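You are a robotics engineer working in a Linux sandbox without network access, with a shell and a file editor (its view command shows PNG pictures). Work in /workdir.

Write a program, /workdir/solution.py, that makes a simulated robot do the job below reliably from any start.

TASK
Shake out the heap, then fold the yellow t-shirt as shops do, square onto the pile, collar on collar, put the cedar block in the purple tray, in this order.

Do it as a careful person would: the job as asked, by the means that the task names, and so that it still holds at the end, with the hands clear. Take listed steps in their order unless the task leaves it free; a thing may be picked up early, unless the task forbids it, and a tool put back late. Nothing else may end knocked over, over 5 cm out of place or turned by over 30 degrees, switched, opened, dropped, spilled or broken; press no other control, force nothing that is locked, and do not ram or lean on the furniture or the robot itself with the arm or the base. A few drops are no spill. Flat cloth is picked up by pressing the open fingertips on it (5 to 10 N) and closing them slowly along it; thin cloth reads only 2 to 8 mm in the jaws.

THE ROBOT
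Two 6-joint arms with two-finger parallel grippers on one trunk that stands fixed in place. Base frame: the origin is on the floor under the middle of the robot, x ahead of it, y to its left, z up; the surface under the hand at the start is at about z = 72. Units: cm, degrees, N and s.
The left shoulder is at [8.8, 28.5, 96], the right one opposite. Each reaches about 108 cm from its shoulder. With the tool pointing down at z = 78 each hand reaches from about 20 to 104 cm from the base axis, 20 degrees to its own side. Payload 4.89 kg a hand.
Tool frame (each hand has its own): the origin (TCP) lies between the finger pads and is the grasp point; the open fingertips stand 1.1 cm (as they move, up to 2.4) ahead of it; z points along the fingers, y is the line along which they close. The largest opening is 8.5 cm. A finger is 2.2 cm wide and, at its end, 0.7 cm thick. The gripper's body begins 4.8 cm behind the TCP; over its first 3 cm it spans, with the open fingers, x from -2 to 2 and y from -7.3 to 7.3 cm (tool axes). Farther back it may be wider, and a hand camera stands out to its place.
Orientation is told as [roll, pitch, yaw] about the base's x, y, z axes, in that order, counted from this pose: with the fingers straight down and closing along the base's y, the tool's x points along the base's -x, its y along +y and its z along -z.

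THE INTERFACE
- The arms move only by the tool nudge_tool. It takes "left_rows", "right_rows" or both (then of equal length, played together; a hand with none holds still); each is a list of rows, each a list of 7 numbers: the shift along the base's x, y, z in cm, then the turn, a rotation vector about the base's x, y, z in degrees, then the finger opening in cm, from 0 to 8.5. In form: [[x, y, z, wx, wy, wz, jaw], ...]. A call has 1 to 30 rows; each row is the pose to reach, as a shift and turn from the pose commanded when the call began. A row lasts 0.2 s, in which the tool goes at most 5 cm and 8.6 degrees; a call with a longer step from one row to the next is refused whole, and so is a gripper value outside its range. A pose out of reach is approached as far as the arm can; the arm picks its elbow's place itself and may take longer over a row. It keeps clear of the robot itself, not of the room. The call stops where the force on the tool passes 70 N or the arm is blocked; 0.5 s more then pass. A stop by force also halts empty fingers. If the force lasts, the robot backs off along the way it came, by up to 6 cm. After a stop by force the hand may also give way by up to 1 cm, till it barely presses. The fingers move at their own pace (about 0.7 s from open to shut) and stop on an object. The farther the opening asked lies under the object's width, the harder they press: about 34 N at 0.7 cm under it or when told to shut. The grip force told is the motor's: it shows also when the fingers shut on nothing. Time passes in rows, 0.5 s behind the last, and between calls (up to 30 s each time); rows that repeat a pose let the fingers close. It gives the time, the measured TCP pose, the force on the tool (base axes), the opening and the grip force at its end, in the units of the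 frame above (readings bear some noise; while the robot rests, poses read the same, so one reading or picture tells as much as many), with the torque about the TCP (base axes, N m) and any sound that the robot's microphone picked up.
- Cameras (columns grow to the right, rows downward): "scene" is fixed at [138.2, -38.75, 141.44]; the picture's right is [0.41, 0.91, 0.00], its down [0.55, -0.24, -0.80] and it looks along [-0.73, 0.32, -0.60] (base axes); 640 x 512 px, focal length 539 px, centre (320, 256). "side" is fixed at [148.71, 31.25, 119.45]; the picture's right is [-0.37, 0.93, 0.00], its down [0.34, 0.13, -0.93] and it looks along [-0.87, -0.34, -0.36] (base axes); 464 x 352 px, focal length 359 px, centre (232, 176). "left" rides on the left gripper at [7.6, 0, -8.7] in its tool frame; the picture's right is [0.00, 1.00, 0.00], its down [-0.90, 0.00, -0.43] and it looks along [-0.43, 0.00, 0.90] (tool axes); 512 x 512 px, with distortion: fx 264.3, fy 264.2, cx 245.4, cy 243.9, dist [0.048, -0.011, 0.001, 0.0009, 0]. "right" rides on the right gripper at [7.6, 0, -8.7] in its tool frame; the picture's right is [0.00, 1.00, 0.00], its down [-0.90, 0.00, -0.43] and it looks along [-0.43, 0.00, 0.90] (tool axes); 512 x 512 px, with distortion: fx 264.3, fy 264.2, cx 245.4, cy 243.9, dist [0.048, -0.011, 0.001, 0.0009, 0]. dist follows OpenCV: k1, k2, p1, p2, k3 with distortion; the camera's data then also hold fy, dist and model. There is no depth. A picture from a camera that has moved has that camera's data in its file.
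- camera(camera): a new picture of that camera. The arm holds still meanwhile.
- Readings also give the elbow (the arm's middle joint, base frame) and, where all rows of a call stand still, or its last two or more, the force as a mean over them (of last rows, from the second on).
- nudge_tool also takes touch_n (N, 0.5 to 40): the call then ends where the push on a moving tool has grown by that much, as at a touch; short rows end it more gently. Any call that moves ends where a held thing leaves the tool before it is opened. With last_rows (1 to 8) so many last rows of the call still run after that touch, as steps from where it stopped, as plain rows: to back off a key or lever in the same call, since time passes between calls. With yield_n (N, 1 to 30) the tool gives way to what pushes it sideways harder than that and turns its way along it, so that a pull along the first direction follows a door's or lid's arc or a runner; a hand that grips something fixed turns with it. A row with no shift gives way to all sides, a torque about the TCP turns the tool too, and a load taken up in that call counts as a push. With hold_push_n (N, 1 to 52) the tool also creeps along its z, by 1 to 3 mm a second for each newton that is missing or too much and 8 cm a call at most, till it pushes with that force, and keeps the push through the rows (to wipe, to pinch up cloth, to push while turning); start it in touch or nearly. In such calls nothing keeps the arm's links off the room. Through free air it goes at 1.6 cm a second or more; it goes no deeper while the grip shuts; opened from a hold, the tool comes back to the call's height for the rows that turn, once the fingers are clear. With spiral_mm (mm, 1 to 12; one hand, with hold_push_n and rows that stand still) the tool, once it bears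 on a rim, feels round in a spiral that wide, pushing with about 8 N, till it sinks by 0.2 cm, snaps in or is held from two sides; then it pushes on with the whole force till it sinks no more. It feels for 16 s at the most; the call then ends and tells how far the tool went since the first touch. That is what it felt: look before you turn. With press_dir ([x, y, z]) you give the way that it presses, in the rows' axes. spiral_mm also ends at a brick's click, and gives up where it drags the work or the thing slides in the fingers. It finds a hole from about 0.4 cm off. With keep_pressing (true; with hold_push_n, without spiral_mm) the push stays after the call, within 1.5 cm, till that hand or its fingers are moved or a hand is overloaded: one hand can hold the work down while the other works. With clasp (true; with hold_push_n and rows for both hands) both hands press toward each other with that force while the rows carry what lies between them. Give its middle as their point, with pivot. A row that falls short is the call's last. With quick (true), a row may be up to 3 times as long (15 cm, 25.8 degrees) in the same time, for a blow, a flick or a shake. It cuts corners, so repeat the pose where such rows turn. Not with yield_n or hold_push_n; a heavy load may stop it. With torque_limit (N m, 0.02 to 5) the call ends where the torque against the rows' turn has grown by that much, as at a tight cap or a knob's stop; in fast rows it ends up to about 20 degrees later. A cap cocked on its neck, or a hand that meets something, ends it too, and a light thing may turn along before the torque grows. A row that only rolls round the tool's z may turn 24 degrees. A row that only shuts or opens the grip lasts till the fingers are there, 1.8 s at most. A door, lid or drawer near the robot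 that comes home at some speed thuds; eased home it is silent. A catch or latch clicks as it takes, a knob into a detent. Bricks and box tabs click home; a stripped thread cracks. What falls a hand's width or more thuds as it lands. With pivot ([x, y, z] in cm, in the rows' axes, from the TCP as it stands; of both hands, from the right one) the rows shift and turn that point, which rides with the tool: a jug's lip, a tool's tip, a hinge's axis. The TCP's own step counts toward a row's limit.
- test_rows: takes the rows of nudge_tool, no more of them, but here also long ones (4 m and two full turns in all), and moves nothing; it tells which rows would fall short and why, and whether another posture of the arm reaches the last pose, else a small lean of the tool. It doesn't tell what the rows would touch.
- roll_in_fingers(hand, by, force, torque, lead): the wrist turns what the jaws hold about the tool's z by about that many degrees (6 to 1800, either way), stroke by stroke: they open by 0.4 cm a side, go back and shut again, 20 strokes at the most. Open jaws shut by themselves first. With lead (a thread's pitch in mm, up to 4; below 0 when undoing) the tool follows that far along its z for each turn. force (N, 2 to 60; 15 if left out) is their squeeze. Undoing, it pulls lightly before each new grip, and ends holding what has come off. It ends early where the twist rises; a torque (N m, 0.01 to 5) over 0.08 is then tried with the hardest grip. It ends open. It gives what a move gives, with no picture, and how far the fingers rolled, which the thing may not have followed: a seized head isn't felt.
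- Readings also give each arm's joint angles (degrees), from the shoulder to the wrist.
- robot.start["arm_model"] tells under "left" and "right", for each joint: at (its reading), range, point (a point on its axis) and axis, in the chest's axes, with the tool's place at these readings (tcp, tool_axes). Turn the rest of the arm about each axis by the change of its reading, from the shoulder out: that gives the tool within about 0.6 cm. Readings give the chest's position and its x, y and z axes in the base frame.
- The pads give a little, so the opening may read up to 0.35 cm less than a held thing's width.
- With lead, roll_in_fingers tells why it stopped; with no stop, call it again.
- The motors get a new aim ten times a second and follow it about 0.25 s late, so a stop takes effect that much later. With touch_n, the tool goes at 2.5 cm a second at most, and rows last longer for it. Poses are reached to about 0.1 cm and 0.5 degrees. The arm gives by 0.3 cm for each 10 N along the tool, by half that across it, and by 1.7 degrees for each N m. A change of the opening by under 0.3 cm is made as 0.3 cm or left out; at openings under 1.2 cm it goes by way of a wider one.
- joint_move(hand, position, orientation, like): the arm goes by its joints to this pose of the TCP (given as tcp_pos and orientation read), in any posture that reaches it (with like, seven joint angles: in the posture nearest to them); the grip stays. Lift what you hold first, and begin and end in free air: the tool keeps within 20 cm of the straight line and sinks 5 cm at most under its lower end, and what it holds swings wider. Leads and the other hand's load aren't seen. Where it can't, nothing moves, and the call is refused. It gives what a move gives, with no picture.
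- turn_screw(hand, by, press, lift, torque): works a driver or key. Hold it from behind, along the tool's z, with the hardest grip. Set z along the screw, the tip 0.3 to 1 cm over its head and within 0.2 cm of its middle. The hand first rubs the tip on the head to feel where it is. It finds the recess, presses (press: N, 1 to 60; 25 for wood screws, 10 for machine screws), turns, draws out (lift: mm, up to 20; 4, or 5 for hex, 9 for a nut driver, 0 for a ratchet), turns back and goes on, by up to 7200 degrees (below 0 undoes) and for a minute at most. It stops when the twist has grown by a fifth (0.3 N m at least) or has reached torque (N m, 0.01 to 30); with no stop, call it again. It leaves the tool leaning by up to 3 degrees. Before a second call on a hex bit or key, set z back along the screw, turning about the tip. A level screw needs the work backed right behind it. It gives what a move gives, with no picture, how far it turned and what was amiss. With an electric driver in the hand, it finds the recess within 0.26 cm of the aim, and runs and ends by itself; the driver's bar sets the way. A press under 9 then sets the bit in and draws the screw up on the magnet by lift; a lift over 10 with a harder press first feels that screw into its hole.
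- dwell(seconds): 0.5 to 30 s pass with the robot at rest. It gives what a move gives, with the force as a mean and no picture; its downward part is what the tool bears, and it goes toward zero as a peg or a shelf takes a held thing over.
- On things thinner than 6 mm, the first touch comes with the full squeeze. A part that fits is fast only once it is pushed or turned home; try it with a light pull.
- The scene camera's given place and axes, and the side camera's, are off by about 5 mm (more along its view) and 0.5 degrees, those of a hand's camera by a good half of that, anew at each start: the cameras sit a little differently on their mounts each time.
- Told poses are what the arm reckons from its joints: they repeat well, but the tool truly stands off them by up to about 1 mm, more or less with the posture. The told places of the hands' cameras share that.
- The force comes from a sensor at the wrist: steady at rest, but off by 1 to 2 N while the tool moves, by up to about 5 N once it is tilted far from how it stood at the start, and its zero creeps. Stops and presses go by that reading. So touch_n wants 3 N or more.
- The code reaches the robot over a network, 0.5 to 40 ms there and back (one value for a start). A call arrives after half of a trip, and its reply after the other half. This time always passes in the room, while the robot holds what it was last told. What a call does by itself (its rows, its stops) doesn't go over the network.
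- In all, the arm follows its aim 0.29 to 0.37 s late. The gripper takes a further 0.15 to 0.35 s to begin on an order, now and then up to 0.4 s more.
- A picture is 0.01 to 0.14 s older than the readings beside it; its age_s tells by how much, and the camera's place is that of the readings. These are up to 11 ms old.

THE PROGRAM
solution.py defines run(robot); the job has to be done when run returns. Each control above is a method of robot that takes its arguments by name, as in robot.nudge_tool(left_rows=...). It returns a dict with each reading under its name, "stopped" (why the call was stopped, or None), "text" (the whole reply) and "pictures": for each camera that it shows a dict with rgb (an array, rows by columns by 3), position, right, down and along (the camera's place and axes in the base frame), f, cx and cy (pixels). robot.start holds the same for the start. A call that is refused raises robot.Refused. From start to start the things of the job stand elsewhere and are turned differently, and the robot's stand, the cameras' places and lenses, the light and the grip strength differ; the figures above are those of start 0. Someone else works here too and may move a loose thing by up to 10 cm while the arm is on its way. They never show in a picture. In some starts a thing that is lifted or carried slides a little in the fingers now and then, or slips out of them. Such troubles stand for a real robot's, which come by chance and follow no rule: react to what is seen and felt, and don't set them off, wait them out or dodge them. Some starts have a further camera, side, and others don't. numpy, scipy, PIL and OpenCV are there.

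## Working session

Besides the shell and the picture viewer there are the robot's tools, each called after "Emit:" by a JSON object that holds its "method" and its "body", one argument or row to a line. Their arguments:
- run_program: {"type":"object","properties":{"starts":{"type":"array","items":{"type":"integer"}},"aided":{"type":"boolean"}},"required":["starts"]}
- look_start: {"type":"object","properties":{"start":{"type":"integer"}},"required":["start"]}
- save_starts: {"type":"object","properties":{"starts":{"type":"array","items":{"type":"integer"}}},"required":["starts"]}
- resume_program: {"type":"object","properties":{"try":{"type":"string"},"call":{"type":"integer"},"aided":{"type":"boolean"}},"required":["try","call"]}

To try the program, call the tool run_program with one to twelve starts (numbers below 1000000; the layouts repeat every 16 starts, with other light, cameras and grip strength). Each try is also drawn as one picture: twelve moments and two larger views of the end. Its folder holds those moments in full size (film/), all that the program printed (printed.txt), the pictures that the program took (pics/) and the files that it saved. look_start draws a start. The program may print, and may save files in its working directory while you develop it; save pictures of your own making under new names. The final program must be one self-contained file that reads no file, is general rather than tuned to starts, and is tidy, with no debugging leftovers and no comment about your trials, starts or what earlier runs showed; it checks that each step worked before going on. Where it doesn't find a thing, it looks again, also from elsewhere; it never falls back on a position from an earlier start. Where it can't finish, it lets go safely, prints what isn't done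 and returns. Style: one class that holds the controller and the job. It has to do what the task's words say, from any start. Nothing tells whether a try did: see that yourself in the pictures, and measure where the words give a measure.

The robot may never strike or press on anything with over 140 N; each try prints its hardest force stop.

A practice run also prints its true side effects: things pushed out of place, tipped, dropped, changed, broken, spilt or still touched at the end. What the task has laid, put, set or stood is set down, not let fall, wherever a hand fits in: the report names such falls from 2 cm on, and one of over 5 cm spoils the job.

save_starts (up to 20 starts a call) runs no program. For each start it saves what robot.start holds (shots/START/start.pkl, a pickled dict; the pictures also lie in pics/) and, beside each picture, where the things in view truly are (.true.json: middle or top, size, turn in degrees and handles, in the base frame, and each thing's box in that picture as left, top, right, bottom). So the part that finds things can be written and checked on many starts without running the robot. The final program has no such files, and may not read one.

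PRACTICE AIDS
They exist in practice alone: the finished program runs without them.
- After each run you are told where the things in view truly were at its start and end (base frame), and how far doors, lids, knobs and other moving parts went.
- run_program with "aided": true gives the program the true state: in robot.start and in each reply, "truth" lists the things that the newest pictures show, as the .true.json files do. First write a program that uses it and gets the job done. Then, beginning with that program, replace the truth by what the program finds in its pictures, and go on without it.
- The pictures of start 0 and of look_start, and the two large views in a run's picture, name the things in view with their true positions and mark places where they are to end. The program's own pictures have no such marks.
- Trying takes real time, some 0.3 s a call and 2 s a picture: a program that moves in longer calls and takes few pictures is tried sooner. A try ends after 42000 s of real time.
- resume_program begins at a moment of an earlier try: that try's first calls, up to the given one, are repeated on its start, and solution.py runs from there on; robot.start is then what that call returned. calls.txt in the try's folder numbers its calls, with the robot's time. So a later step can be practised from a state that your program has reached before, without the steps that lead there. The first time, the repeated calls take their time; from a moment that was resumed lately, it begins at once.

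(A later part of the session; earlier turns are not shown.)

```bash
cd /workdir; sed -n 1,420p dev/main.py
```

```text
"""Shakes out a t-shirt, folds it as shops do, lays it on the pile and puts the block in the tray."""
import itertools

import cv2
import numpy as np
from scipy import ndimage, optimize
from scipy.spatial.transform import Rotation

HANDS = ("left", "right")
SIDE = {"left": 1.0, "right": -1.0}
OTHER = {"left": "right", "right": "left"}
BASE = {hand: np.array([6.0, 42.0 * SIDE[hand], 96.0]) for hand in HANDS}
TABLE = 72.0
AHEAD = np.array([1.0, 0.0])
UP = np.array([0.0, 0.0, 1.0])
TOOL_DOWN = np.diag([-1.0, 1.0, -1.0])

# A pose is a vector: the point between the fingertips, the yaw, the wrist's lean (x, y) and the opening.
TIP, XY, YAW, LEAN, JAW = slice(0, 3), slice(0, 2), 3, slice(4, 6), 6

# Pictures are redrawn on a level map of the room.
CELL = 0.25
CORNER = np.array([10.0, -95.0])
GRID = CORNER + CELL * np.stack(np.meshgrid(np.arange(500), np.arange(780), indexing="ij"), -1)

# Half of the flat shirt's outline, as (along from the hem, across from the middle).
SHIRT = np.array([(0, 0), (0, 15.5), (25, 16), (25.2, 18), (29, 19.8), (34, 18.8), (37, 15), (38, 13),
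                  (41.6, 6.5), (42.8, 5.2), (41.8, 2.5), (41.6, 0)])
FLAT = np.vstack([SHIRT, SHIRT[-2:0:-1] * (1, -1)])
LENGTH = SHIRT[:, 0].max()
HEM = 2 * SHIRT[1, 1]
PILE = 4.7
TRAY = (14.6, 7.2)
APPROACH = 12.0
ROUNDS = 13


def unit(v):
    v = np.asarray(v, float)
    return v / (np.linalg.norm(v, axis=-1, keepdims=True) + 1e-9)


def across(v):
    """The level vector turned a quarter to the left."""
    return np.array([-v[1], v[0]])


def heading(v):
    return float(np.degrees(np.arctan2(v[1], v[0])))


def direction(angle):
    return np.array([np.cos(np.radians(angle)), np.sin(np.radians(angle))])


def nearest(angle, to, period=360.0):
    """The angle, shifted by whole periods as near as can be to another."""
    return to + (angle - to + period / 2) % period - period / 2


def pose(xy, height, yaw=0.0, lean=(0.0, 0.0), jaw=0.0):
    return np.array([xy[0], xy[1], TABLE + height, yaw, lean[0], lean[1], jaw], float)


def shifted(p, xy=(0.0, 0.0), up=0.0, jaw=None):
    p = p + [xy[0], xy[1], up, 0, 0, 0, 0]
    if jaw is not None:
        p[JAW] = jaw
    return p


def rotation(p):
    return Rotation.from_rotvec([-p[5], p[4], 0.0], degrees=True) * Rotation.from_rotvec(UP * p[YAW], degrees=True)


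def backward(p):
    """The unit vector from the fingertips to the wrist."""
    tilt = np.radians(np.hypot(p[4], p[5]))
    return np.append(unit(p[LEAN]) * np.sin(tilt), np.cos(tilt))


def tcp(p):
    finger = np.sqrt(5.7 ** 2 - (max(p[JAW], 1.0) / 2 - 0.5) ** 2) - 3.2
    return p[TIP] + backward(p) * finger


def cells(points):
    """Map coordinates of level points, for sampling."""
    return np.moveaxis((np.asarray(points) - CORNER) / CELL, -1, 0)


def sample(image, points):
    return ndimage.map_coordinates(image, cells(points), order=1, mode="nearest")


def resampled(ring, step):
    """Evenly spaced points round a closed outline."""
    ring = np.vstack([ring, ring[:1]])
    run = np.append(0.0, np.cumsum(np.linalg.norm(np.diff(ring, axis=0), axis=1)))
    stops = np.linspace(0.0, run[-1], max(int(run[-1] / step), 8), endpoint=False)
    return np.stack([np.interp(stops, run, ring[:, k]) for k in (0, 1)], 1)


def outline(mask):
    """The outline of a region, counter-clockwise, a point every 0.4 cm."""
    rings = cv2.findContours(mask.astype(np.uint8), cv2.RETR_EXTERNAL, cv2.CHAIN_APPROX_NONE)[0]
    ring = CORNER + CELL * max(rings, key=len)[:, 0, ::-1]
    if cv2.contourArea(ring.astype(np.float32), oriented=True) < 0:
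        ring = ring[::-1]
    return resampled(ndimage.gaussian_filter1d(ring, 1.0, axis=0, mode="wrap"), 0.4)


def regions(mask, least, most=np.inf):
    """The connected regions with an area between two bounds (square cm), the largest first."""
    labels, _ = ndimage.label(mask)
    areas = np.bincount(labels.ravel())[1:] * CELL ** 2
    return [ndimage.binary_fill_holes(labels == k + 1) for k in np.argsort(-areas) if least <= areas[k] <= most]


def rectangle(mask):
    """A region's middle, its long axis, its length and its width."""
    box = cv2.boxPoints(cv2.minAreaRect(GRID[mask].astype(np.float32))).astype(float)
    short, long = sorted((box[1] - box[0], box[2] - box[1]), key=np.linalg.norm)
    return box.mean(0), unit(long), np.linalg.norm(long), np.linalg.norm(short)


def hull(mask):
    filled = np.zeros(mask.shape, np.uint8)
    cv2.fillConvexPoly(filled, cv2.convexHull(cv2.findNonZero(mask.astype(np.uint8))), 1)
    return filled > 0


def depth_in(mask):
    """How far each cell lies inside a region (cm)."""
    return cv2.distanceTransform(mask.astype(np.uint8), cv2.DIST_L2, cv2.DIST_MASK_PRECISE) * CELL


def beyond(mask):
    """How far each cell lies outside a region (cm); below 0 inside it."""
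    return depth_in(~mask) - depth_in(mask)


def placed(frame, points):
    """Points given as (along, across) in a frame (x, y, heading), on the table."""
    along = direction(frame[2])
    return frame[:2] + np.asarray(points, float) @ np.array([along, across(along)])


def local(frame, points):
    along = direction(frame[2])
    return (points - frame[:2]) @ np.array([along, across(along)]).T


class Setback(Exception):
    """A step did not work."""


class ShirtFolder:
    """The controller of both arms, and the job."""

    def __init__(self, robot):
        self.robot = robot
        self.state = robot.start
        self.aim = {hand: self.measured(hand, pose(AHEAD, 0, jaw=min(self.width(hand), 8.5))) for hand in HANDS}
        self.table = (np.abs(GRID[..., 0] - 68) < 18) & (np.abs(GRID[..., 1]) < 25)
        self.room = self.pile = self.size = self.tray = self.block = self.shirt = None
        self.piled, self.results = False, 0

    # ---- the arms

    def width(self, hand):
        return self.state[hand + "_grip_width"]

    def force(self, hand):
        return np.array(self.state[hand + "_contact_force"], float)

    def measured(self, hand, like):
        """The hand's pose as it reads, with the opening of another pose and its yaw near that one's."""
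        turn = Rotation.from_euler("xyz", self.state[hand + "_orientation"], degrees=True)
        axis = turn.apply(UP)
        p = pose(AHEAD, 0, lean=unit(axis[:2]) * np.degrees(np.arccos(min(axis[2], 1.0))), jaw=like[JAW])
        p[YAW] = nearest((rotation(p).inv() * turn).as_rotvec(degrees=True)[2], like[YAW])
        p[TIP] += self.state[hand + "_tcp_pos"] - tcp(p)
        return p

    @staticmethod
    def joints(hand, p):
        """The arm's wrist, the knuckle before it, its plane's normal and its span from the base."""
        tool = -backward(p)
        wrist = tcp(p) - 24.2 * tool
        flat = (wrist - BASE[hand])[:2]
        angle = heading(flat) + SIDE[hand] * np.degrees(np.arcsin(min(1.0, 13.4 / np.linalg.norm(flat))))
        left = np.append(across(direction(angle)), 0.0)
        knuckle = wrist - 10.0 * unit(np.cross(tool, left))
        return wrist, knuckle, left, knuckle + 13.4 * SIDE[hand] * left - BASE[hand]

    def spare(self, hand, p):
        """How much reach the arm has left (cm)."""
        return 81.6 - np.linalg.norm(self.joints(hand, p)[3])

    def twist(self, hand, p):
        """The angle of the arm's last joint."""
        wrist, knuckle, left, _ = self.joints(hand, p)
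        link, facing = unit(wrist - knuckle), rotation(p).apply([1.0, 0.0, 0.0])
        angle = np.degrees(np.arctan2(np.cross(link, facing) @ backward(p), link @ facing))
        return nearest(angle, p[YAW] - heading(left) + 90)

    def links(self, hand, p):
        """The arm as a chain of balls: their middles and radii."""
        wrist, knuckle, left, span = self.joints(hand, p)
        base, inward, link = BASE[hand], -SIDE[hand] * left, unit(wrist - knuckle)
        length = np.linalg.norm(span)
        along = np.clip((length ** 2 + 42.5 ** 2 - 39.2 ** 2) / (2 * length), -42.5, 42.5)
        elbow = base + unit(span) * along + np.cross(unit(span), left) * np.sqrt(42.5 ** 2 - along ** 2)
        lens_side, closing, tool = (rotation(p).as_matrix() @ TOOL_DOWN).T
        palm = tcp(p) - 7.5 * tool
        spread = closing * (1.5 + 0.42 * p[JAW])
        lens = palm + 7.6 * lens_side - 2.5 * tool
        parts = [(base + 13.8 * inward, elbow + 13.8 * inward, 6.8), (elbow, base + span, 5.0),
                 (base + span, knuckle + inward, 5.0), (knuckle - link, wrist + link, 5.0),
                 (wrist - tool, palm - 3 * tool, 4.8), (palm - spread, palm + spread, 2.6),
                 (lens, lens - 2 * tool, 3.5), (palm, p[TIP] - 1.5 * tool, 1.5 + 0.4 * p[JAW])]
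        steps = np.linspace(0, 1, 12)[:, None]
        return np.vstack([a + steps * (b - a) for a, b, _ in parts]), np.repeat([r for *_, r in parts], len(steps))

    def gap(self, poses):
        """The least gap between the two arms (cm)."""
        (p, r), (q, s) = (self.links(hand, poses[hand]) for hand in HANDS)
        return float((np.linalg.norm(p[:, None] - q[None], axis=2) - r[:, None] - s[None]).min())

    def margin(self, ways):
        """How well the arms can follow their ways together; below 0 they can't."""
        worst = np.inf
        for left, right in zip(ways["left"], ways["right"]):
            poses = {"left": left, "right": right}
            worst = min(worst, self.gap(poses))
            for hand, p in poses.items():
                worst = min(worst, 20 * self.spare(hand, p), (168 - abs(self.twist(hand, p))) / 2)
        return worst

    def reaching(self, hand, p, toward=None, reserve=0.6):
        """The pose, leant toward the arm's base no more than it needs to keep some reach in reserve."""
        if self.spare(hand, p) >= reserve:
            return p
        toward = unit(BASE[hand][:2] - p[XY]) if toward is None else toward
        leant = p.copy()
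        leant[LEAN] = min(68.0, 70.0 + (p[2] - BASE[hand][2]) / 2) * toward
        low, high = 0.0, 1.0
        for _ in range(7):
            share = (low + high) / 2
            low, high = (low, share) if self.spare(hand, p + share * (leant - p)) >= reserve else (share, high)
        return p + high * (leant - p)

    def play(self, paths, **options):
        """Plays one pose a row, and tells whether the hands got to the end."""
        count = max(len(path) for path in paths.values())
        for first in range(0, count, 30):
            rows, ends = {}, {}
            for hand, path in paths.items():
                part = (path + [path[-1]] * (count - len(path)))[first:first + 30]
                origin, undo = tcp(self.aim[hand]), rotation(self.aim[hand]).inv()
                rows[hand + "_rows"] = [np.r_[tcp(p) - origin, (rotation(p) * undo).as_rotvec(degrees=True),
                                              np.clip(p[JAW], 0.0, 8.5)].tolist() for p in part]
                ends[hand] = part[-1]
            self.state = self.robot.nudge_tool(**rows, **options)
            self.odd()  # dev
            found = {hand: self.measured(hand, end) for hand, end in ends.items()}
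            arrived = not self.state["stopped"] and all(
                np.linalg.norm(found[hand][TIP] - end[TIP]) < 1.8 and np.abs(found[hand] - end)[3:6].max() < 7
                for hand, end in ends.items())
            self.aim.update(ends if arrived else found)
            if not arrived:
                return False
        return True

    def rows(self, ways, step=4.8, turn=8.3):
        """Cuts the hands' ways (poses or lists of poses, passed together) into rows."""
        ways = {hand: way if isinstance(way, list) else [way] for hand, way in ways.items()}
        paths = {hand: [self.aim[hand]] for hand in ways}
        for k in range(max(len(way) for way in ways.values())):
            legs = {hand: (paths[hand][-1], way[min(k, len(way) - 1)]) for hand, way in ways.items()}
            for count in itertools.count(1):
                if all(self.short(a, b, count, step, turn) for a, b in legs.values()):
                    break
            for hand, (a, b) in legs.items():
                paths[hand] += list(np.linspace(a, b, count + 1)[1:])
        return {hand: path[1:] for hand, path in paths.items()}

    @staticmethod
    def short(a, b, count, step, turn):
        """Whether so many rows from one pose to another each keep within a shift and a turn."""
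        if np.linalg.norm((b - a)[TIP]) > count * step:
            return False
        poses = np.linspace(a, b, count + 1)
        return all(np.linalg.norm(tcp(q) - tcp(p)) <= step
                   and np.degrees((rotation(q) * rotation(p).inv()).magnitude()) <= turn
                   for p, q in zip(poses, poses[1:]))

    def move(self, ways, step=4.8, turn=8.3):
        """Takes the hands along their ways, leaning them where their reach needs it."""
        paths = {hand: [p if self.spare(hand, p) > 0.2 else self.reaching(hand, p) for p in path]
                 for hand, path in self.rows(ways, step, turn).items()}
        for _ in range(4):
            if self.play(self.rows(paths, 4.95, 8.55)):
                return
            if self.state["stopped"]:
                break
            apart = sum(np.linalg.norm(np.array(path)[:, TIP] - self.aim[hand][TIP], axis=1)
                        for hand, path in paths.items())
            paths = {hand: path[min(np.argmin(apart) + 2, len(path) - 1):] for hand, path in paths.items()}
        raise Setback("an arm was held up: %s" % (self.state["stopped"] or "out of reach"))

    @staticmethod
    def rest(hand):
        return pose((42.0, 42.0 * SIDE[hand]), 30.0, jaw=4.0)

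    def travel(self, goals, height=16.0):
        """Takes the hands to their goals over the things on the table and clear of each other."""
        goals = {**self.aim, **goals}

        def raised(poses):
            return {hand: self.reaching(hand, shifted(p, up=max(0.0, TABLE + height - p[2])))
                    for hand, p in poses.items()}

        start, end = raised(self.aim), raised(goals)
        rest = {hand: self.rest(hand) for hand in HANDS}
        detours = [[]] + [[{**start, hand: end[hand]}] for hand in HANDS]
        detours += [[{**start, hand: rest[hand]}, {**end, hand: rest[hand]}] for hand in HANDS]
        detours += [[{**start, first: rest[first]}, rest, {**rest, last: end[last]}]
                    for first in HANDS for last in HANDS]
        choices = []
        for detour in detours:
            stops = [start, *detour, end]
            ways = {hand: [self.reaching(hand, p) for a, b in zip(stops, stops[1:])
                           for p in np.linspace(a[hand], b[hand], 6)[1:]] for hand in HANDS}
            choices.append((min(self.gap(dict(zip(HANDS, pair))) for pair in zip(*ways.values())), stops))
            if choices[-1][0] >= min(1.0, self.gap(start) - 0.1, self.gap(end) - 0.1):
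                break
        stops = [self.aim, *max(choices, key=lambda choice: choice[0])[1], goals]
        stops = [b for a, b in zip(stops, stops[1:]) if any(np.abs(a[h] - b[h]).max() > 0.05 for h in HANDS)]
        if stops:
            self.move({hand: [stop[hand] for stop in stops] for hand in HANDS})

    # ---- the eyes

    @staticmethod
    def redrawn(picture, height):
        """A picture's colours on the map at some height, and how much each cell's view is worth."""
        rays = np.dstack([GRID, np.full(GRID.shape[:2], TABLE + height)]) - picture["position"]
        axes = np.array([picture["right"], picture["down"], picture["along"]])
        x, y, depth = np.moveaxis((rays @ axes.T).astype(np.float32), -1, 0)
        x, y = (np.clip(c / np.maximum(depth, 1e-3), -1.5, 1.5) for c in (x, y))
        k1, k2, p1, p2, k3 = picture.get("dist", np.zeros(5))
        r2 = x * x + y * y
        gain = 1 + r2 * (k1 + r2 * (k2 + r2 * k3))
        u = (x * gain + 2 * p1 * x * y + p2 * (r2 + 2 * x * x)) * picture["f"] + picture["cx"]
        v = (y * gain + p1 * (r2 + 2 * y * y) + 2 * p2 * x * y) * picture.get("fy", picture["f"]) + picture["cy"]
        past_fingers = (y < 0.1) | ((np.abs(x) < 0.26) & (y < 0.5))
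        seen = (depth > 1) & (u > 1) & (u < picture["rgb"].shape[1] - 2) & (v > 1) & past_fingers
        rgb = cv2.remap(picture["rgb"], u.astype(np.float32), v.astype(np.float32), cv2.INTER_LINEAR)
        return rgb.astype(np.float32) + 4, seen * (2500 / (np.maximum(depth, 1) ** 2 * (1 + r2))) ** 3

    def tints(self, pictures, height):
        """Redness, blueness and lightness against the table's, as logarithms, from several pictures."""
        total, weights = 0.0, 1e-9
        for picture in pictures:
            rgb, weight = self.redrawn(picture, height)
            tones = rgb[self.table & (weight > 0)][::7]
            if len(tones):
                hues = np.log(tones[:, ::2] / tones[:, 1:2])
                odd = np.abs(hues - np.median(hues, axis=0)).max(1)
                tones = tones[odd <= odd.min() + 0.15]
                total = total + rgb / np.median(tones, axis=0) * weight[..., None]
                weights = weights + weight
        if np.ndim(weights) == 0:
            raise Setback("the table is not in view")
        rgb = np.log(cv2.GaussianBlur((total + 1e-9) / weights[..., None], (0, 0), 0.7))
        return rgb[..., 0] - rgb[..., 1], rgb[..., 2] - rgb[..., 1], np.where(weights > 1e-8, rgb[..., 1], np.nan)

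    def coloured(self, pictures, height):
        """Where the table shows yellow, red or purple, and where it is seen at all."""
        red, blue, light = self.tints(pictures, height)
        inside = depth_in(self.table) > 2.0
        masks = {"yellow": (blue < -0.33) & (red < 0.2 - 0.35 * blue) & (depth_in(~self.table) < 4.0),
                 "red": (red > 0.2) & (red > 0.15 - 0.45 * blue) & (blue < 0.3) & inside,
                 "purple": (blue > 0.35) & (red > 0.0) & inside}
        return {"seen": ~np.isnan(light), **{name: ndimage.binary_opening(mask) for name, mask in masks.items()}}

    def pictures(self, hands=HANDS):
        return [self.robot.camera(camera=hand)["pictures"][hand] for hand in hands]

    def viewpoint(self, hand, spot, distance):
        """A pose from which the hand's camera looks down on a spot, as steeply as the arm can."""
        home = unit(BASE[hand][:2] - spot)
        for lean in range(0, 50, 5):
            p = pose(spot - 0.04 * distance * AHEAD + home * (distance - 10) * np.sin(np.radians(lean)),
                     (distance - 10) * np.cos(np.radians(lean)), lean=home * lean, jaw=8.5)
            if self.spare(hand, p) > 0.6:
                break
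        return p

    def look(self, spot, distance=52.0):
        """Pictures of a spot from both hands, side by side over it."""
        spot = np.clip(spot, (45.0, -25.0), (78.0, 25.0))
        self.travel({hand: self.viewpoint(hand, spot + (0.0, 14.0 * SIDE[hand]), distance) for hand in HANDS})
        return self.pictures()

    def look_closely(self, hand, spot, distance):
        """A picture of a spot from one hand, with the other at rest."""
        self.travel({hand: self.viewpoint(hand, spot, distance), OTHER[hand]: self.rest(OTHER[hand])})
        return self.pictures([hand])

    def survey(self):
        """Finds the table and the things on it, from further places if the first don't show them."""
        pictures = []
        for x, y, lean in ((48, 26, 0), (48, 26, -30), (42, 42, 10), (58, 42, -15)):
            self.travel({hand: pose((x, y * SIDE[hand]), 54.0, lean=(lean, 0), jaw=8.5) for hand in HANDS})
            pictures += self.pictures()
            if len(pictures) >= 4 and (self.pile is not None or self.find_table(pictures)) and self.chart(pictures):
                return
```

```bash
cd /workdir; sed -n 420,830p dev/main.py
```

```text
                return
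        raise Setback("the shirt or the pile is not to be seen")

    def find_table(self, pictures):
        """Takes the table's top as the rectangle round the largest plain area."""
        red, blue, light = self.tints(pictures, 0.0)
        light = np.nan_to_num(light, nan=-9.0)
        rough = ndimage.uniform_filter(np.abs(light - ndimage.uniform_filter(light, 7)), 7)
        plain = (np.abs(red) < 0.07) & (np.abs(blue) < 0.11) & (np.abs(light) < 0.7) & (rough < 0.03)
        for core in regions(depth_in(plain) > 5.0, 500.0):
            middle, axis, length, width = rectangle(depth_in(~core) < 5.5)
            self.table = (np.abs(local(np.append(middle, heading(axis)), GRID)) < (length / 2, width / 2)).all(2)
            return True
        return False

    def chart(self, pictures):
        """Notes where the things are and what room is free. Tells whether the shirt and the pile are known."""
        masks = self.coloured(pictures, 1.5)
        shirts, piles, trays = regions(masks["yellow"], 120.0), regions(masks["red"], 150.0), self.trays(masks)
        if piles and (self.pile is None or piles[0].sum() * CELL ** 2 > 350.0):
            self.pile = np.append(GRID[piles[0]].mean(0), 0.0 if self.pile is None else self.pile[2])
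            self.room = self.table & (depth_in(~hull(piles[0] | trays[0] if trays else piles[0])) > 4.5)
        if self.pile is None or not shirts:
            return False
        self.shirt = shirts[0]
        self.tray = next((GRID[tray].mean(0) for tray in trays), None)
        self.block = next((GRID[block].mean(0) for block in self.blocks(masks)), None)
        return True

    @staticmethod
    def trays(masks):
        return regions(ndimage.binary_opening(masks["purple"], np.ones((7, 7))), 25.0)

    def blocks(self, masks):
        return [mask for mask in regions(masks["red"], 6.0, 50.0)
                if rectangle(mask)[2] < 9.0 and rectangle(mask)[3] > 1.8
                and np.abs(local(self.pile, GRID[mask].mean(0))).max() > 14.0]

    def free_spot(self, size, wanted):
        """The middle of a free rectangle of the table, as near as can be to a wanted spot."""
        window = np.round(np.array(size) / CELL).astype(int)
        taken = ~self.room | (self.block is not None and np.linalg.norm(GRID - self.block, axis=2) < 3.5)
        blocked = ndimage.uniform_filter(taken.astype(np.float32), window) * size[0] * size[1]
        cost = np.linalg.norm((GRID - wanted) * (1.5, 1.0), axis=2) + 0.7 * blocked
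        return GRID[np.unravel_index(np.argmin(cost), cost.shape)]

    def measure_pile(self):
        """Takes the pile's middle and the heading of its collar from close above."""
        hand = "left" if self.pile[1] > 0 else "right"
        for distance in (42.0, 52.0):
            masks = self.coloured(self.look_closely(hand, self.pile[:2], distance), 3.5)
            for top in regions(masks["red"], 150.0)[:1]:
                middle, _, length, width = rectangle(top)
                self.pile[:2] = middle
                if masks["seen"][depth_in(~top) < 1.0].all():
                    self.size = np.array([length, width]) + 0.7
                    axis = self.side_axis(top)
                    along = (GRID[top] - middle) @ axis
                    notched = np.sum(along > along.max() - 1.5) < np.sum(along < along.min() + 1.5)
                    self.pile[2] = heading(axis if notched else -axis)
                    self.note('pile', self.pile, self.size)  # dev
                    return
        raise Setback("the pile is not to be seen")

    @staticmethod
    def side_axis(mask):
        """The direction of the line midway between an oblong region's long sides."""
        middle, axis, length, _ = rectangle(mask)
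        points = local(np.append(middle, heading(axis)), GRID[mask])
        inner = points[np.abs(points[:, 0]) < length / 2 - 3.5]
        return direction(heading(axis) + np.degrees(np.arctan(np.polyfit(inner[:, 0], inner[:, 1], 1)[0])))

    def see_shirt(self, spot, height=0.4):
        """Takes the shirt's region from above a spot, going after it if it isn't all in view."""
        for attempt in range(4):
            pictures = self.look(spot, 52.0 + 4 * attempt)
            masks = self.coloured(pictures, height)
            found = regions(masks["yellow"], 120.0)
            self.block = next((GRID[block].mean(0) for block in self.blocks(masks)), self.block)
            if found:
                self.shirt = found[0]
                if masks["seen"][depth_in(~self.shirt) < 1.0].all():
                    break
            else:
                self.survey()
            spot = GRID[self.shirt].mean(0)
        self.snap(pictures, height)  # dev
        return pictures

    def fit(self, model, frame):
        """The frame in which an outline fits the shirt best, with little regard to the sleeves."""
        model = resampled(model, 0.8)
        outside = beyond(self.shirt)
        weight = np.where((model[:, 0] > 24.0) & (np.abs(model[:, 1]) > 12.0), 0.1, 1.0)
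        return optimize.least_squares(lambda f: weight * sample(outside, placed(f, model)), frame, loss="cauchy",
                                      f_scale=0.5, x_scale=(1, 1, 3), max_nfev=30).x

    def through_collar(self, frame):
        """The frame, turned about the middle of the hem until it points at the middle of the collar."""
        neck = np.array([point for point in resampled(FLAT, 0.3) if point[0] > 38.0 and abs(point[1]) < 6.6])
        shifts = np.array(list(itertools.product(np.linspace(-1.8, 1.8, 37), repeat=2)))
        errors = np.abs(sample(beyond(self.shirt), placed(frame, neck + shifts[:, None]))).mean(1)
        return frame + (0.0, 0.0, np.degrees(shifts[np.argmin(errors), 1] / LENGTH))

    def hem(self):
        """The frame of the shirt, if a straight hem with square corners shows."""
        ring = outline(self.shirt)
        before, after = unit(ring - np.roll(ring, 8, 0)), unit(np.roll(ring, -8, 0) - ring)
        bend = np.degrees(np.arctan2(before[:, 0] * after[:, 1] - before[:, 1] * after[:, 0], (before * after).sum(1)))
        corners = np.flatnonzero((bend > 35) & (bend == ndimage.maximum_filter1d(bend, 17, mode="wrap")))
        outside = beyond(self.shirt)
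        found = []
        for i, j in itertools.permutations(corners, 2):
            edge = ring[j] - ring[i]
            if abs(np.linalg.norm(edge) - HEM) < 4.0 and (j - i) % len(ring) * 0.4 < HEM + 7.0:
                frame = np.append((ring[i] + ring[j]) / 2, heading(across(edge)))
                half = np.linalg.norm(edge) / 2
                model = [(0, w) for w in np.linspace(-half, half, 15)]
                model += [(s, side * half) for s in np.arange(2, 17, 2) for side in (1, -1)]
                found.append((np.abs(sample(outside, placed(frame, model))).mean(), frame, ring[[i, j]]))
        self.note('hems', [(round(e, 2), f) for e, f, c in found])  # dev
        error, frame, ends = min(found, key=lambda item: item[0], default=(np.inf, None, None))
        return (frame, ends) if error < 1.6 else (None, None)

    def shows_front(self, pictures, frame, height):
        """Whether the front's deep neckline shows in the middle under the collar."""
        window = np.dstack(np.meshgrid(np.arange(LENGTH - 11, LENGTH, 0.1), np.arange(-8, 8, 0.1), indexing="ij"))
        angles = np.radians(np.linspace(-60, 60, 25))
        arcs = np.array([(11 - top - deep * np.cos(angles), 8 + shift + half * np.sin(angles))
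                         for top in np.arange(-0.4, 2.7, 0.2) for deep in (4.6, 5.1, 5.6)
                         for half in (4.5, 5.0, 5.5, 6.0) for shift in np.arange(-2.0, 2.1, 0.4)])
        scores = []
        for picture in pictures:
            light = sample(np.log(self.redrawn(picture, height)[0][..., :2].sum(2)), placed(frame, window))
            groove = ndimage.gaussian_filter(light, 7.0) - ndimage.gaussian_filter(light, 1.5)
            depths = ndimage.map_coordinates(groove, 10 * arcs.swapaxes(0, 1), order=1)
            scores.append(np.percentile(depths, 35, axis=1).max())
        self.note('front', np.array(scores) * 1000)  # dev
        return np.mean(scores) > 0.023

    # ---- handling cloth

    def pinching(self, hand, spot, out, thick=0.2, jaw=4.0, normal=None, reserve=0.6):
        """The pose with one fingertip on the cloth at a spot and the other outside its edge, and the way out.

        Where the reach is short, the hand leans along the edge, or its jaws swing a little, rather toward a normal.
        """
        choices = []
        for swing in (0, 22, -22, 45, -45):
            way = direction(heading(out) + swing)
            aside = across(way) * (1.0 if across(way) @ (BASE[hand][:2] - spot) > 0 else -1.0)
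            p = pose(spot + way * jaw / 2, thick / 2, nearest(heading(way) - 90, -60 * SIDE[hand], 180.0),
                     way * np.degrees(0.6 * thick / jaw), jaw)
            p = self.reaching(hand, p, aside, reserve)
            lean = p[LEAN] @ aside
            cost = lean + 0.5 * abs(swing) - (0.0 if normal is None else 16.0 * way @ normal)
            choices.append((cost, shifted(p, up=1.1 * np.sin(np.radians(lean))), way))
        return min(choices, key=lambda choice: choice[0])[1:]

    def pinch(self, grips, press=7.0):
        """Presses the open fingertips down and sweeps the outer one in. Tells whether all hands hold cloth."""
        self.travel({hand: shifted(p, up=2.0) for hand, (p, _) in grips.items()}, APPROACH)
        free = {hand: self.force(hand)[2] for hand in grips}
        goals = {hand: shifted(p, up=-0.15) for hand, (p, _) in grips.items()}
        for _ in range(6):
            self.move({hand: [p, p] for hand, p in goals.items()}, step=1.2)
            lack = {hand: press - (self.force(hand)[2] - free[hand]) for hand in grips}
            self.show('down')  # dev
            goals = {hand: shifted(p, up=-0.35 if lack[hand] > press - 1 else -lack[hand] / 33.0)
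                     for hand, p in goals.items()}
            if all(-12.0 < lack[hand] < press - 2.0 for hand in grips):
                break
        paths = {}
        for hand, p in goals.items():
            out = grips[hand][1]
            openings = np.r_[np.linspace(p[JAW], 0.0, int(p[JAW] / 0.8) + 1), 0.0, 0.0, 0.0]
            closed = np.minimum(p[JAW] - np.r_[p[JAW], openings[:-1]], p[JAW] - 0.5)
            paths[hand] = [shifted(p, across(out) * 0.15 * (1 - k % 2) - out * closed[k] / 2, jaw=opening)
                           for k, opening in enumerate(openings)]
        self.play(paths)
        self.show('pinched')  # dev
        return self.holding(grips)

    def holding(self, hands):
        return all(self.width(hand) > 0.1 for hand in hands)

    def release(self, hands=HANDS, jaw=3.0):
        """Opens the fingers where they are, draws them out of the cloth and straightens the hands."""
        ways = {}
        for hand in hands:
            p, back = shifted(self.aim[hand], jaw=max(jaw, self.aim[hand][JAW])), backward(self.aim[hand])
            clear = shifted(p, back[:2] * 3.0, 8.0)
            clear[LEAN] /= 2
            way = [shifted(p, up=0.2 * k) for k in range(1, 5)]
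            way += [shifted(p, back[:2] * 2.0, 0.8 + back[2] * 2.0), clear]
            ways[hand] = [self.reaching(hand, p) for p in way]
        self.move(ways)

    def corner_grip(self, hand, tip, thick=0.3, normal=None):
        """The pinch of the shirt's corner at a tip of its outline."""
        near = GRID[self.shirt]
        inward = unit(near[np.linalg.norm(near - tip, axis=1) < 6.0].mean(0) - tip)
        return self.pinching(hand, tip + inward * 3.0, -inward, thick, normal=normal)

    def far_ends(self):
        """The two points of the shirt's outline that lie farthest apart."""
        ring = outline(self.shirt)
        apart = np.linalg.norm(ring[:, None] - ring[None], axis=2)
        return ring[list(np.unravel_index(np.argmax(apart), apart.shape))]

    def trailing_ends(self, drawn):
        """The two corners that hung lowest when the shirt was laid by drawing it in some direction."""
        ring = outline(self.shirt)
        ends = np.array([ring[np.argmax(ring @ (side * across(drawn) - drawn))] for side in (0.8, -0.8)])
        if np.linalg.norm(ends[0] - ends[1]) < 18.0:
            sides = ring[[np.argmax(ring @ across(drawn)), np.argmin(ring @ across(drawn))]]
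            ends[1] = sides[np.argmax(np.linalg.norm(sides - ends[0], axis=1))]
        return ends

    def sleeve_ends(self, frame):
        """The upper corners of the two cuffs."""
        ring = outline(self.shirt)
        return np.array([ring[np.argmax(local(frame, ring) @ (0.6, side))] for side in (1, -1)])

    def see_heap(self, hand, height):
        """Takes the shirt's region from close above with one hand."""
        pictures = self.look_closely(hand, GRID[self.shirt].mean(0), 44.0)
        self.shirt = next(iter(regions(self.coloured(pictures, height)["yellow"], 120.0)), self.shirt)
        self.snap(pictures, height)  # dev

    def fetch(self, middle):
        """Draws the heap by one end to where both hands reach it."""
        hand = "left" if GRID[self.shirt].mean(0)[1] > middle[1] else "right"
        self.see_heap(hand, 0.8)
        spot = GRID[self.shirt].mean(0)
        tip = min(self.far_ends(), key=lambda end: SIDE[hand] * end[1])
        grip, out = self.corner_grip(hand, tip, 0.6)
        yaw = grip[YAW] + nearest(heading(middle - tip) - heading(tip - spot), 0.0)
        yaw = np.clip(yaw, -60 * SIDE[hand] - 80, -60 * SIDE[hand] + 80)
        end = middle - (0.0, 16.0 * SIDE[hand])
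        if self.pinch({hand: (grip, out)}):
            way = [shifted(grip, up=5.0, jaw=0.0), pose(end, 4.0, yaw), pose(end, 1.0, yaw)]
            self.move({hand: [self.reaching(hand, p) for p in way]}, step=4.0)
        self.release([hand], 4.0)

    def lift_off(self, middle):
        """Lifts the shirt off the pile by its top layer, and lays it down where both hands reach it."""
        hand = "left" if self.pile[1] > 0 else "right"
        self.see_heap(hand, PILE)
        spot = GRID[np.unravel_index(np.argmax(depth_in(self.shirt)), self.shirt.shape)]
        grip, out = self.pinching(hand, spot, across(AHEAD) * SIDE[hand], 0.0, 5.0)
        self.travel({hand: shifted(grip, up=14.0)})
        if self.pinch({hand: (shifted(grip, up=self.lower(hand, grip)), out)}, 5.0):
            first, last = (middle + (0.0, side * SIDE[hand]) for side in (10.0, -14.0))
            stops = ((spot, 48.0), (first, 48.0), (first, 26.0), (last, 1.0))
            self.move({hand: [self.reaching(hand, pose(*stop, grip[YAW])) for stop in stops]}, step=3.0)
        self.release([hand], 4.0)

    def turned(self, hand, grip, normal, spot, height, turn=0.0, over=0.0, lean=35.0, tilt=(0.0, 0.0)):
        """The pose in which a grip follows its edge, turned level by an angle and turned over by a share."""
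        slant = nearest(heading(grip[1]) - heading(normal), 0.0)
        edge = direction(heading(normal) + turn)
        outward = direction(slant) * (np.cos(np.pi * over), 1.0) @ np.array([edge, across(edge)])
        return self.reaching(hand, pose(spot, height, grip[0][YAW] + turn - 2 * slant * over,
                                        lean * min(1.0, 2 * over) * outward + tilt))

    def easiest(self, grips, ways):
        """Of the two ways round that each hand can pinch, those that leave most room: the margin, grips and ways."""
        ways = {hand: [self.reaching(hand, shifted(p, up=APPROACH)), p, shifted(p, -out * p[JAW] / 2, jaw=0.0),
                       *ways[hand]] for hand, (p, out) in grips.items()}
        turns = {}
        for hand in HANDS:
            twists = np.array([self.twist(hand, p) for p in ways[hand]])
            turns[hand] = sorted((0, 180, -180), key=lambda turn: np.abs(twists + turn).max())[:2]
        choices = []
        for pair in itertools.product(*turns.values()):
            whole = {hand: [p + np.eye(7)[YAW] * turn for p in ways[hand]] for hand, turn in zip(HANDS, pair)}
            choices.append((self.margin(whole), {hand: (whole[hand][1], grips[hand][1]) for hand in HANDS},
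                            {hand: whole[hand][3:] for hand in HANDS}))
            if choices[-1][0] > 3.0:
                break
        return max(choices, key=lambda choice: choice[0])

    def held_way(self, grips, normal, stops, half):
        """The hands' poses while they hold an edge: each stop is its middle, height, turn and share turned over.

        The higher and the closer they are, the more the arms stay bent, which keeps each elbow above the other hand.
        """
        start, way = heading(grips["left"][0][XY] - grips["right"][0][XY]), []
        for middle, height, turn, over in stops:
            poses = {hand: self.turned(hand, grips[hand], normal, middle + SIDE[hand] * half * direction(start + turn),
                                       height, turn, over) for hand in HANDS}
            choices = [{hand: self.reaching(hand, p, reserve=0.6 + height * share) for hand, p in poses.items()}
                       for share in (1 / 12, 1 / 6)]
            way.append(max(choices, key=lambda choice: min(self.gap(choice), 2.0)))
        return {hand: [poses[hand] for poses in way] for hand in HANDS}

    def lay_out(self, ends, normal, options, length):
        """Lifts the shirt by two corners, pulls it taut, shakes it and lays it down by drawing it along.

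        The normal points out of the edge between the corners, if they have one. Each option is (its merit, the
        middle of the place, the direction to draw in, whether to turn the shirt over). Gives the place
        and the direction, or None for that if the shirt didn't stay in both hands.
        """
        plans = []
        for pair, bias in itertools.product((ends, ends[::-1]), [None] if normal is None else [normal, -normal]):
            grips = {hand: self.corner_grip(hand, end, normal=bias) for hand, end in zip(HANDS, pair)}
            edge = grips["left"][0][XY] - grips["right"][0][XY]
            for (merit, middle, drawn, flip), side in itertools.product(options, (1, -1)):
                line = side * across(drawn)
                turn = nearest(heading(line) - heading(edge), 0.0)
                if line[1] < -0.5 or edge[1] < -15.0 or abs(turn) > 125:
                    continue
                if normal is not None and flip != (direction(heading(normal) + turn) @ drawn < 0):
                    continue
                first, last = middle - drawn * (length / 2 + 1.0), middle + drawn * (length / 2 - 2.0)
                here = ends.mean(0)
                stops = [(here, 8.0, 0.0, 0.2), (here, 24.0, 0.0, 0.4), ((here + middle) / 2, 47.0, turn / 3, 0.5),
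                         ((middle + first) / 2, 47.0, turn, 0.5), (first, length + 2.0, turn, 0.5)]
                stops += [(first + f * (last - first), (1 - f) * (length - 4.0) + 1.2, turn, 0.5 + f * f / 2)
                          for f in np.linspace(0.1, 1.0, 5)]
                stops = [(*stop[:3], stop[3] * flip) for stop in stops]
                ways = self.held_way(grips, drawn if normal is None else normal, stops[1:], HEM / 2 + 0.5 * flip)
                margin, chosen, _ = self.easiest(grips, ways)
                plans.append((3.0 * min(margin, 2.2) + merit - abs(turn) / 100, chosen, stops, middle, drawn))
        self.note('plans', np.array([p[0] for p in plans]))  # dev
        _, grips, stops, middle, drawn = max(plans, key=lambda plan: plan[0])
        normal, widest = (drawn, 22.0) if normal is None else (normal, HEM / 2 + 0.5)
        if not self.pinch(grips):
            self.release()
            return GRID[self.shirt].mean(0), None
        half = np.linalg.norm(self.aim["left"][XY] - self.aim["right"][XY]) / 2
        self.move(self.held_way(grips, normal, stops[:4], np.clip(half, 10.5, widest) - 0.5))
        self.show('lifted')  # dev
        if self.holding(HANDS):
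            half = self.stretch(widest) - 0.3
            self.shake(drawn)
        self.peek()  # dev
        kept = self.holding(HANDS)
        self.move(self.held_way(grips, normal, stops[4:], np.clip(half, 10.0, widest)), step=4.0)
        self.show('laid')  # dev
        self.release()
        return middle, drawn if kept else None

    def stretch(self, most):
        """Moves the hands apart until the cloth is taut or half their distance is at its most. Gives that half."""
        line = self.aim["left"][XY] - self.aim["right"][XY]
        room = np.clip(most - np.linalg.norm(line) / 2, 0.5, 8.0)
        ways = {hand: [self.reaching(hand, shifted(self.aim[hand], SIDE[hand] * unit(line) * room * f), reserve=4.0)
                       for f in (0.25, 0.5, 0.75, 1.0)] for hand in HANDS}
        self.play(self.rows(ways, step=0.5), touch_n=3.5)
        self.show('taut')  # dev
        return np.linalg.norm(self.aim["left"][XY] - self.aim["right"][XY]) / 2

    def shake(self, way):
        """Flaps the hanging shirt to and fro, then lets it come to rest."""
        line = unit(self.aim["left"][XY] - self.aim["right"][XY])
        beats = [(4, -5), (4, -5), (-4, 0), (-4, 0), (4, -6), (-3, 0), (3, -6), (-3, 0), (0, -6), (0, 0)] + [(0, 0)] * 4
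        self.play({hand: [self.reaching(hand, shifted(self.aim[hand], way * out * 0.8 - SIDE[hand] * line * 0.5, up))
                          for out, up in beats] for hand in HANDS}, quick=True)

    def turn_over(self, takes, normal, height, spread=0.0):
        """Folds an edge over in an arc, along which the hands spread. Each take is (spot, thickness, goal).

        Tells whether both hands got hold of the cloth; if not, it stays where it was.
        """
        plans = []
        for pair, reserve in itertools.product((takes, takes[::-1]), (0.6, 5.5)):
            grips, ways = {}, {}
            for hand, (spot, thick, goal), other in zip(HANDS, pair, pair[::-1]):
                grips[hand], ways[hand] = self.pinching(hand, spot, normal, thick, reserve=reserve), []
                arc, apart = 0.3 * np.linalg.norm(goal - spot), spread * unit(spot - other[0])
                for f in np.linspace(0.125, 1.0, 8):
                    gone, bow = (1 - np.cos(np.pi * f)) / 2, np.sin(np.pi * f)
                    p = self.turned(hand, grips[hand], normal, spot + (goal - spot) * gone + apart * bow,
                                    0.3 + f * (height - 0.3) + arc * bow, over=f)
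                    ways[hand].append(self.reaching(hand, p, reserve=reserve))
            margin, grips, ways = self.easiest(grips, ways)
            leaning = sum(np.linalg.norm(grips[hand][0][LEAN]) for hand in HANDS)
            plans.append((min(margin, 3.0) - leaning / 10, grips, ways))
        self.note('plans', np.array([p[0] for p in plans]))  # dev
        _, grips, ways = max(plans, key=lambda plan: plan[0])
        held = self.pinch(grips)
        if held:
            self.move(ways, step=3.0)
            self.show('folded')  # dev
            self.peek()  # dev
        self.release(jaw=2.5)
        return held

    # ---- the job

    def on_pile(self):
        """Whether some of the shirt was last seen over the pile."""
        return np.any(np.all(np.abs(local(self.pile, GRID[self.shirt])) < self.size / 2 - 1.0, axis=1))

    def lies_flat(self, frame):
        """The shirt's fitted frame, how far its outline is from a flat shirt's, and how much length it lacks (cm)."""
        frame = self.fit(FLAT, frame)
        ring = local(frame, outline(self.shirt))
        body = ring[(ring[:, 0] < 20.0) | (np.abs(ring[:, 1]) < 11.0)]
        astray = max(abs(cv2.pointPolygonTest(FLAT.astype(np.float32), tuple(p), True)) for p in body.tolist())
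        tucked = sample(depth_in(~self.shirt), placed(frame, resampled(FLAT, 0.5))).max()
        lack = LENGTH - ring[:, 0].max() + np.median(ring[ring[:, 0] < ring[:, 0].min() + 6.0, 0])
        self.note('flat', frame, astray, tucked, lack)  # dev
        return frame, max(astray, 0.85 * tucked, lack), lack

    def shake_out(self):
        """Gets the shirt flat and face down, its hem the way that the pile's collar points. Gives its frame.

        A heap is first hung up by two ends. Once the hem shows, the shirt is hung up by that and laid crosswise,
```

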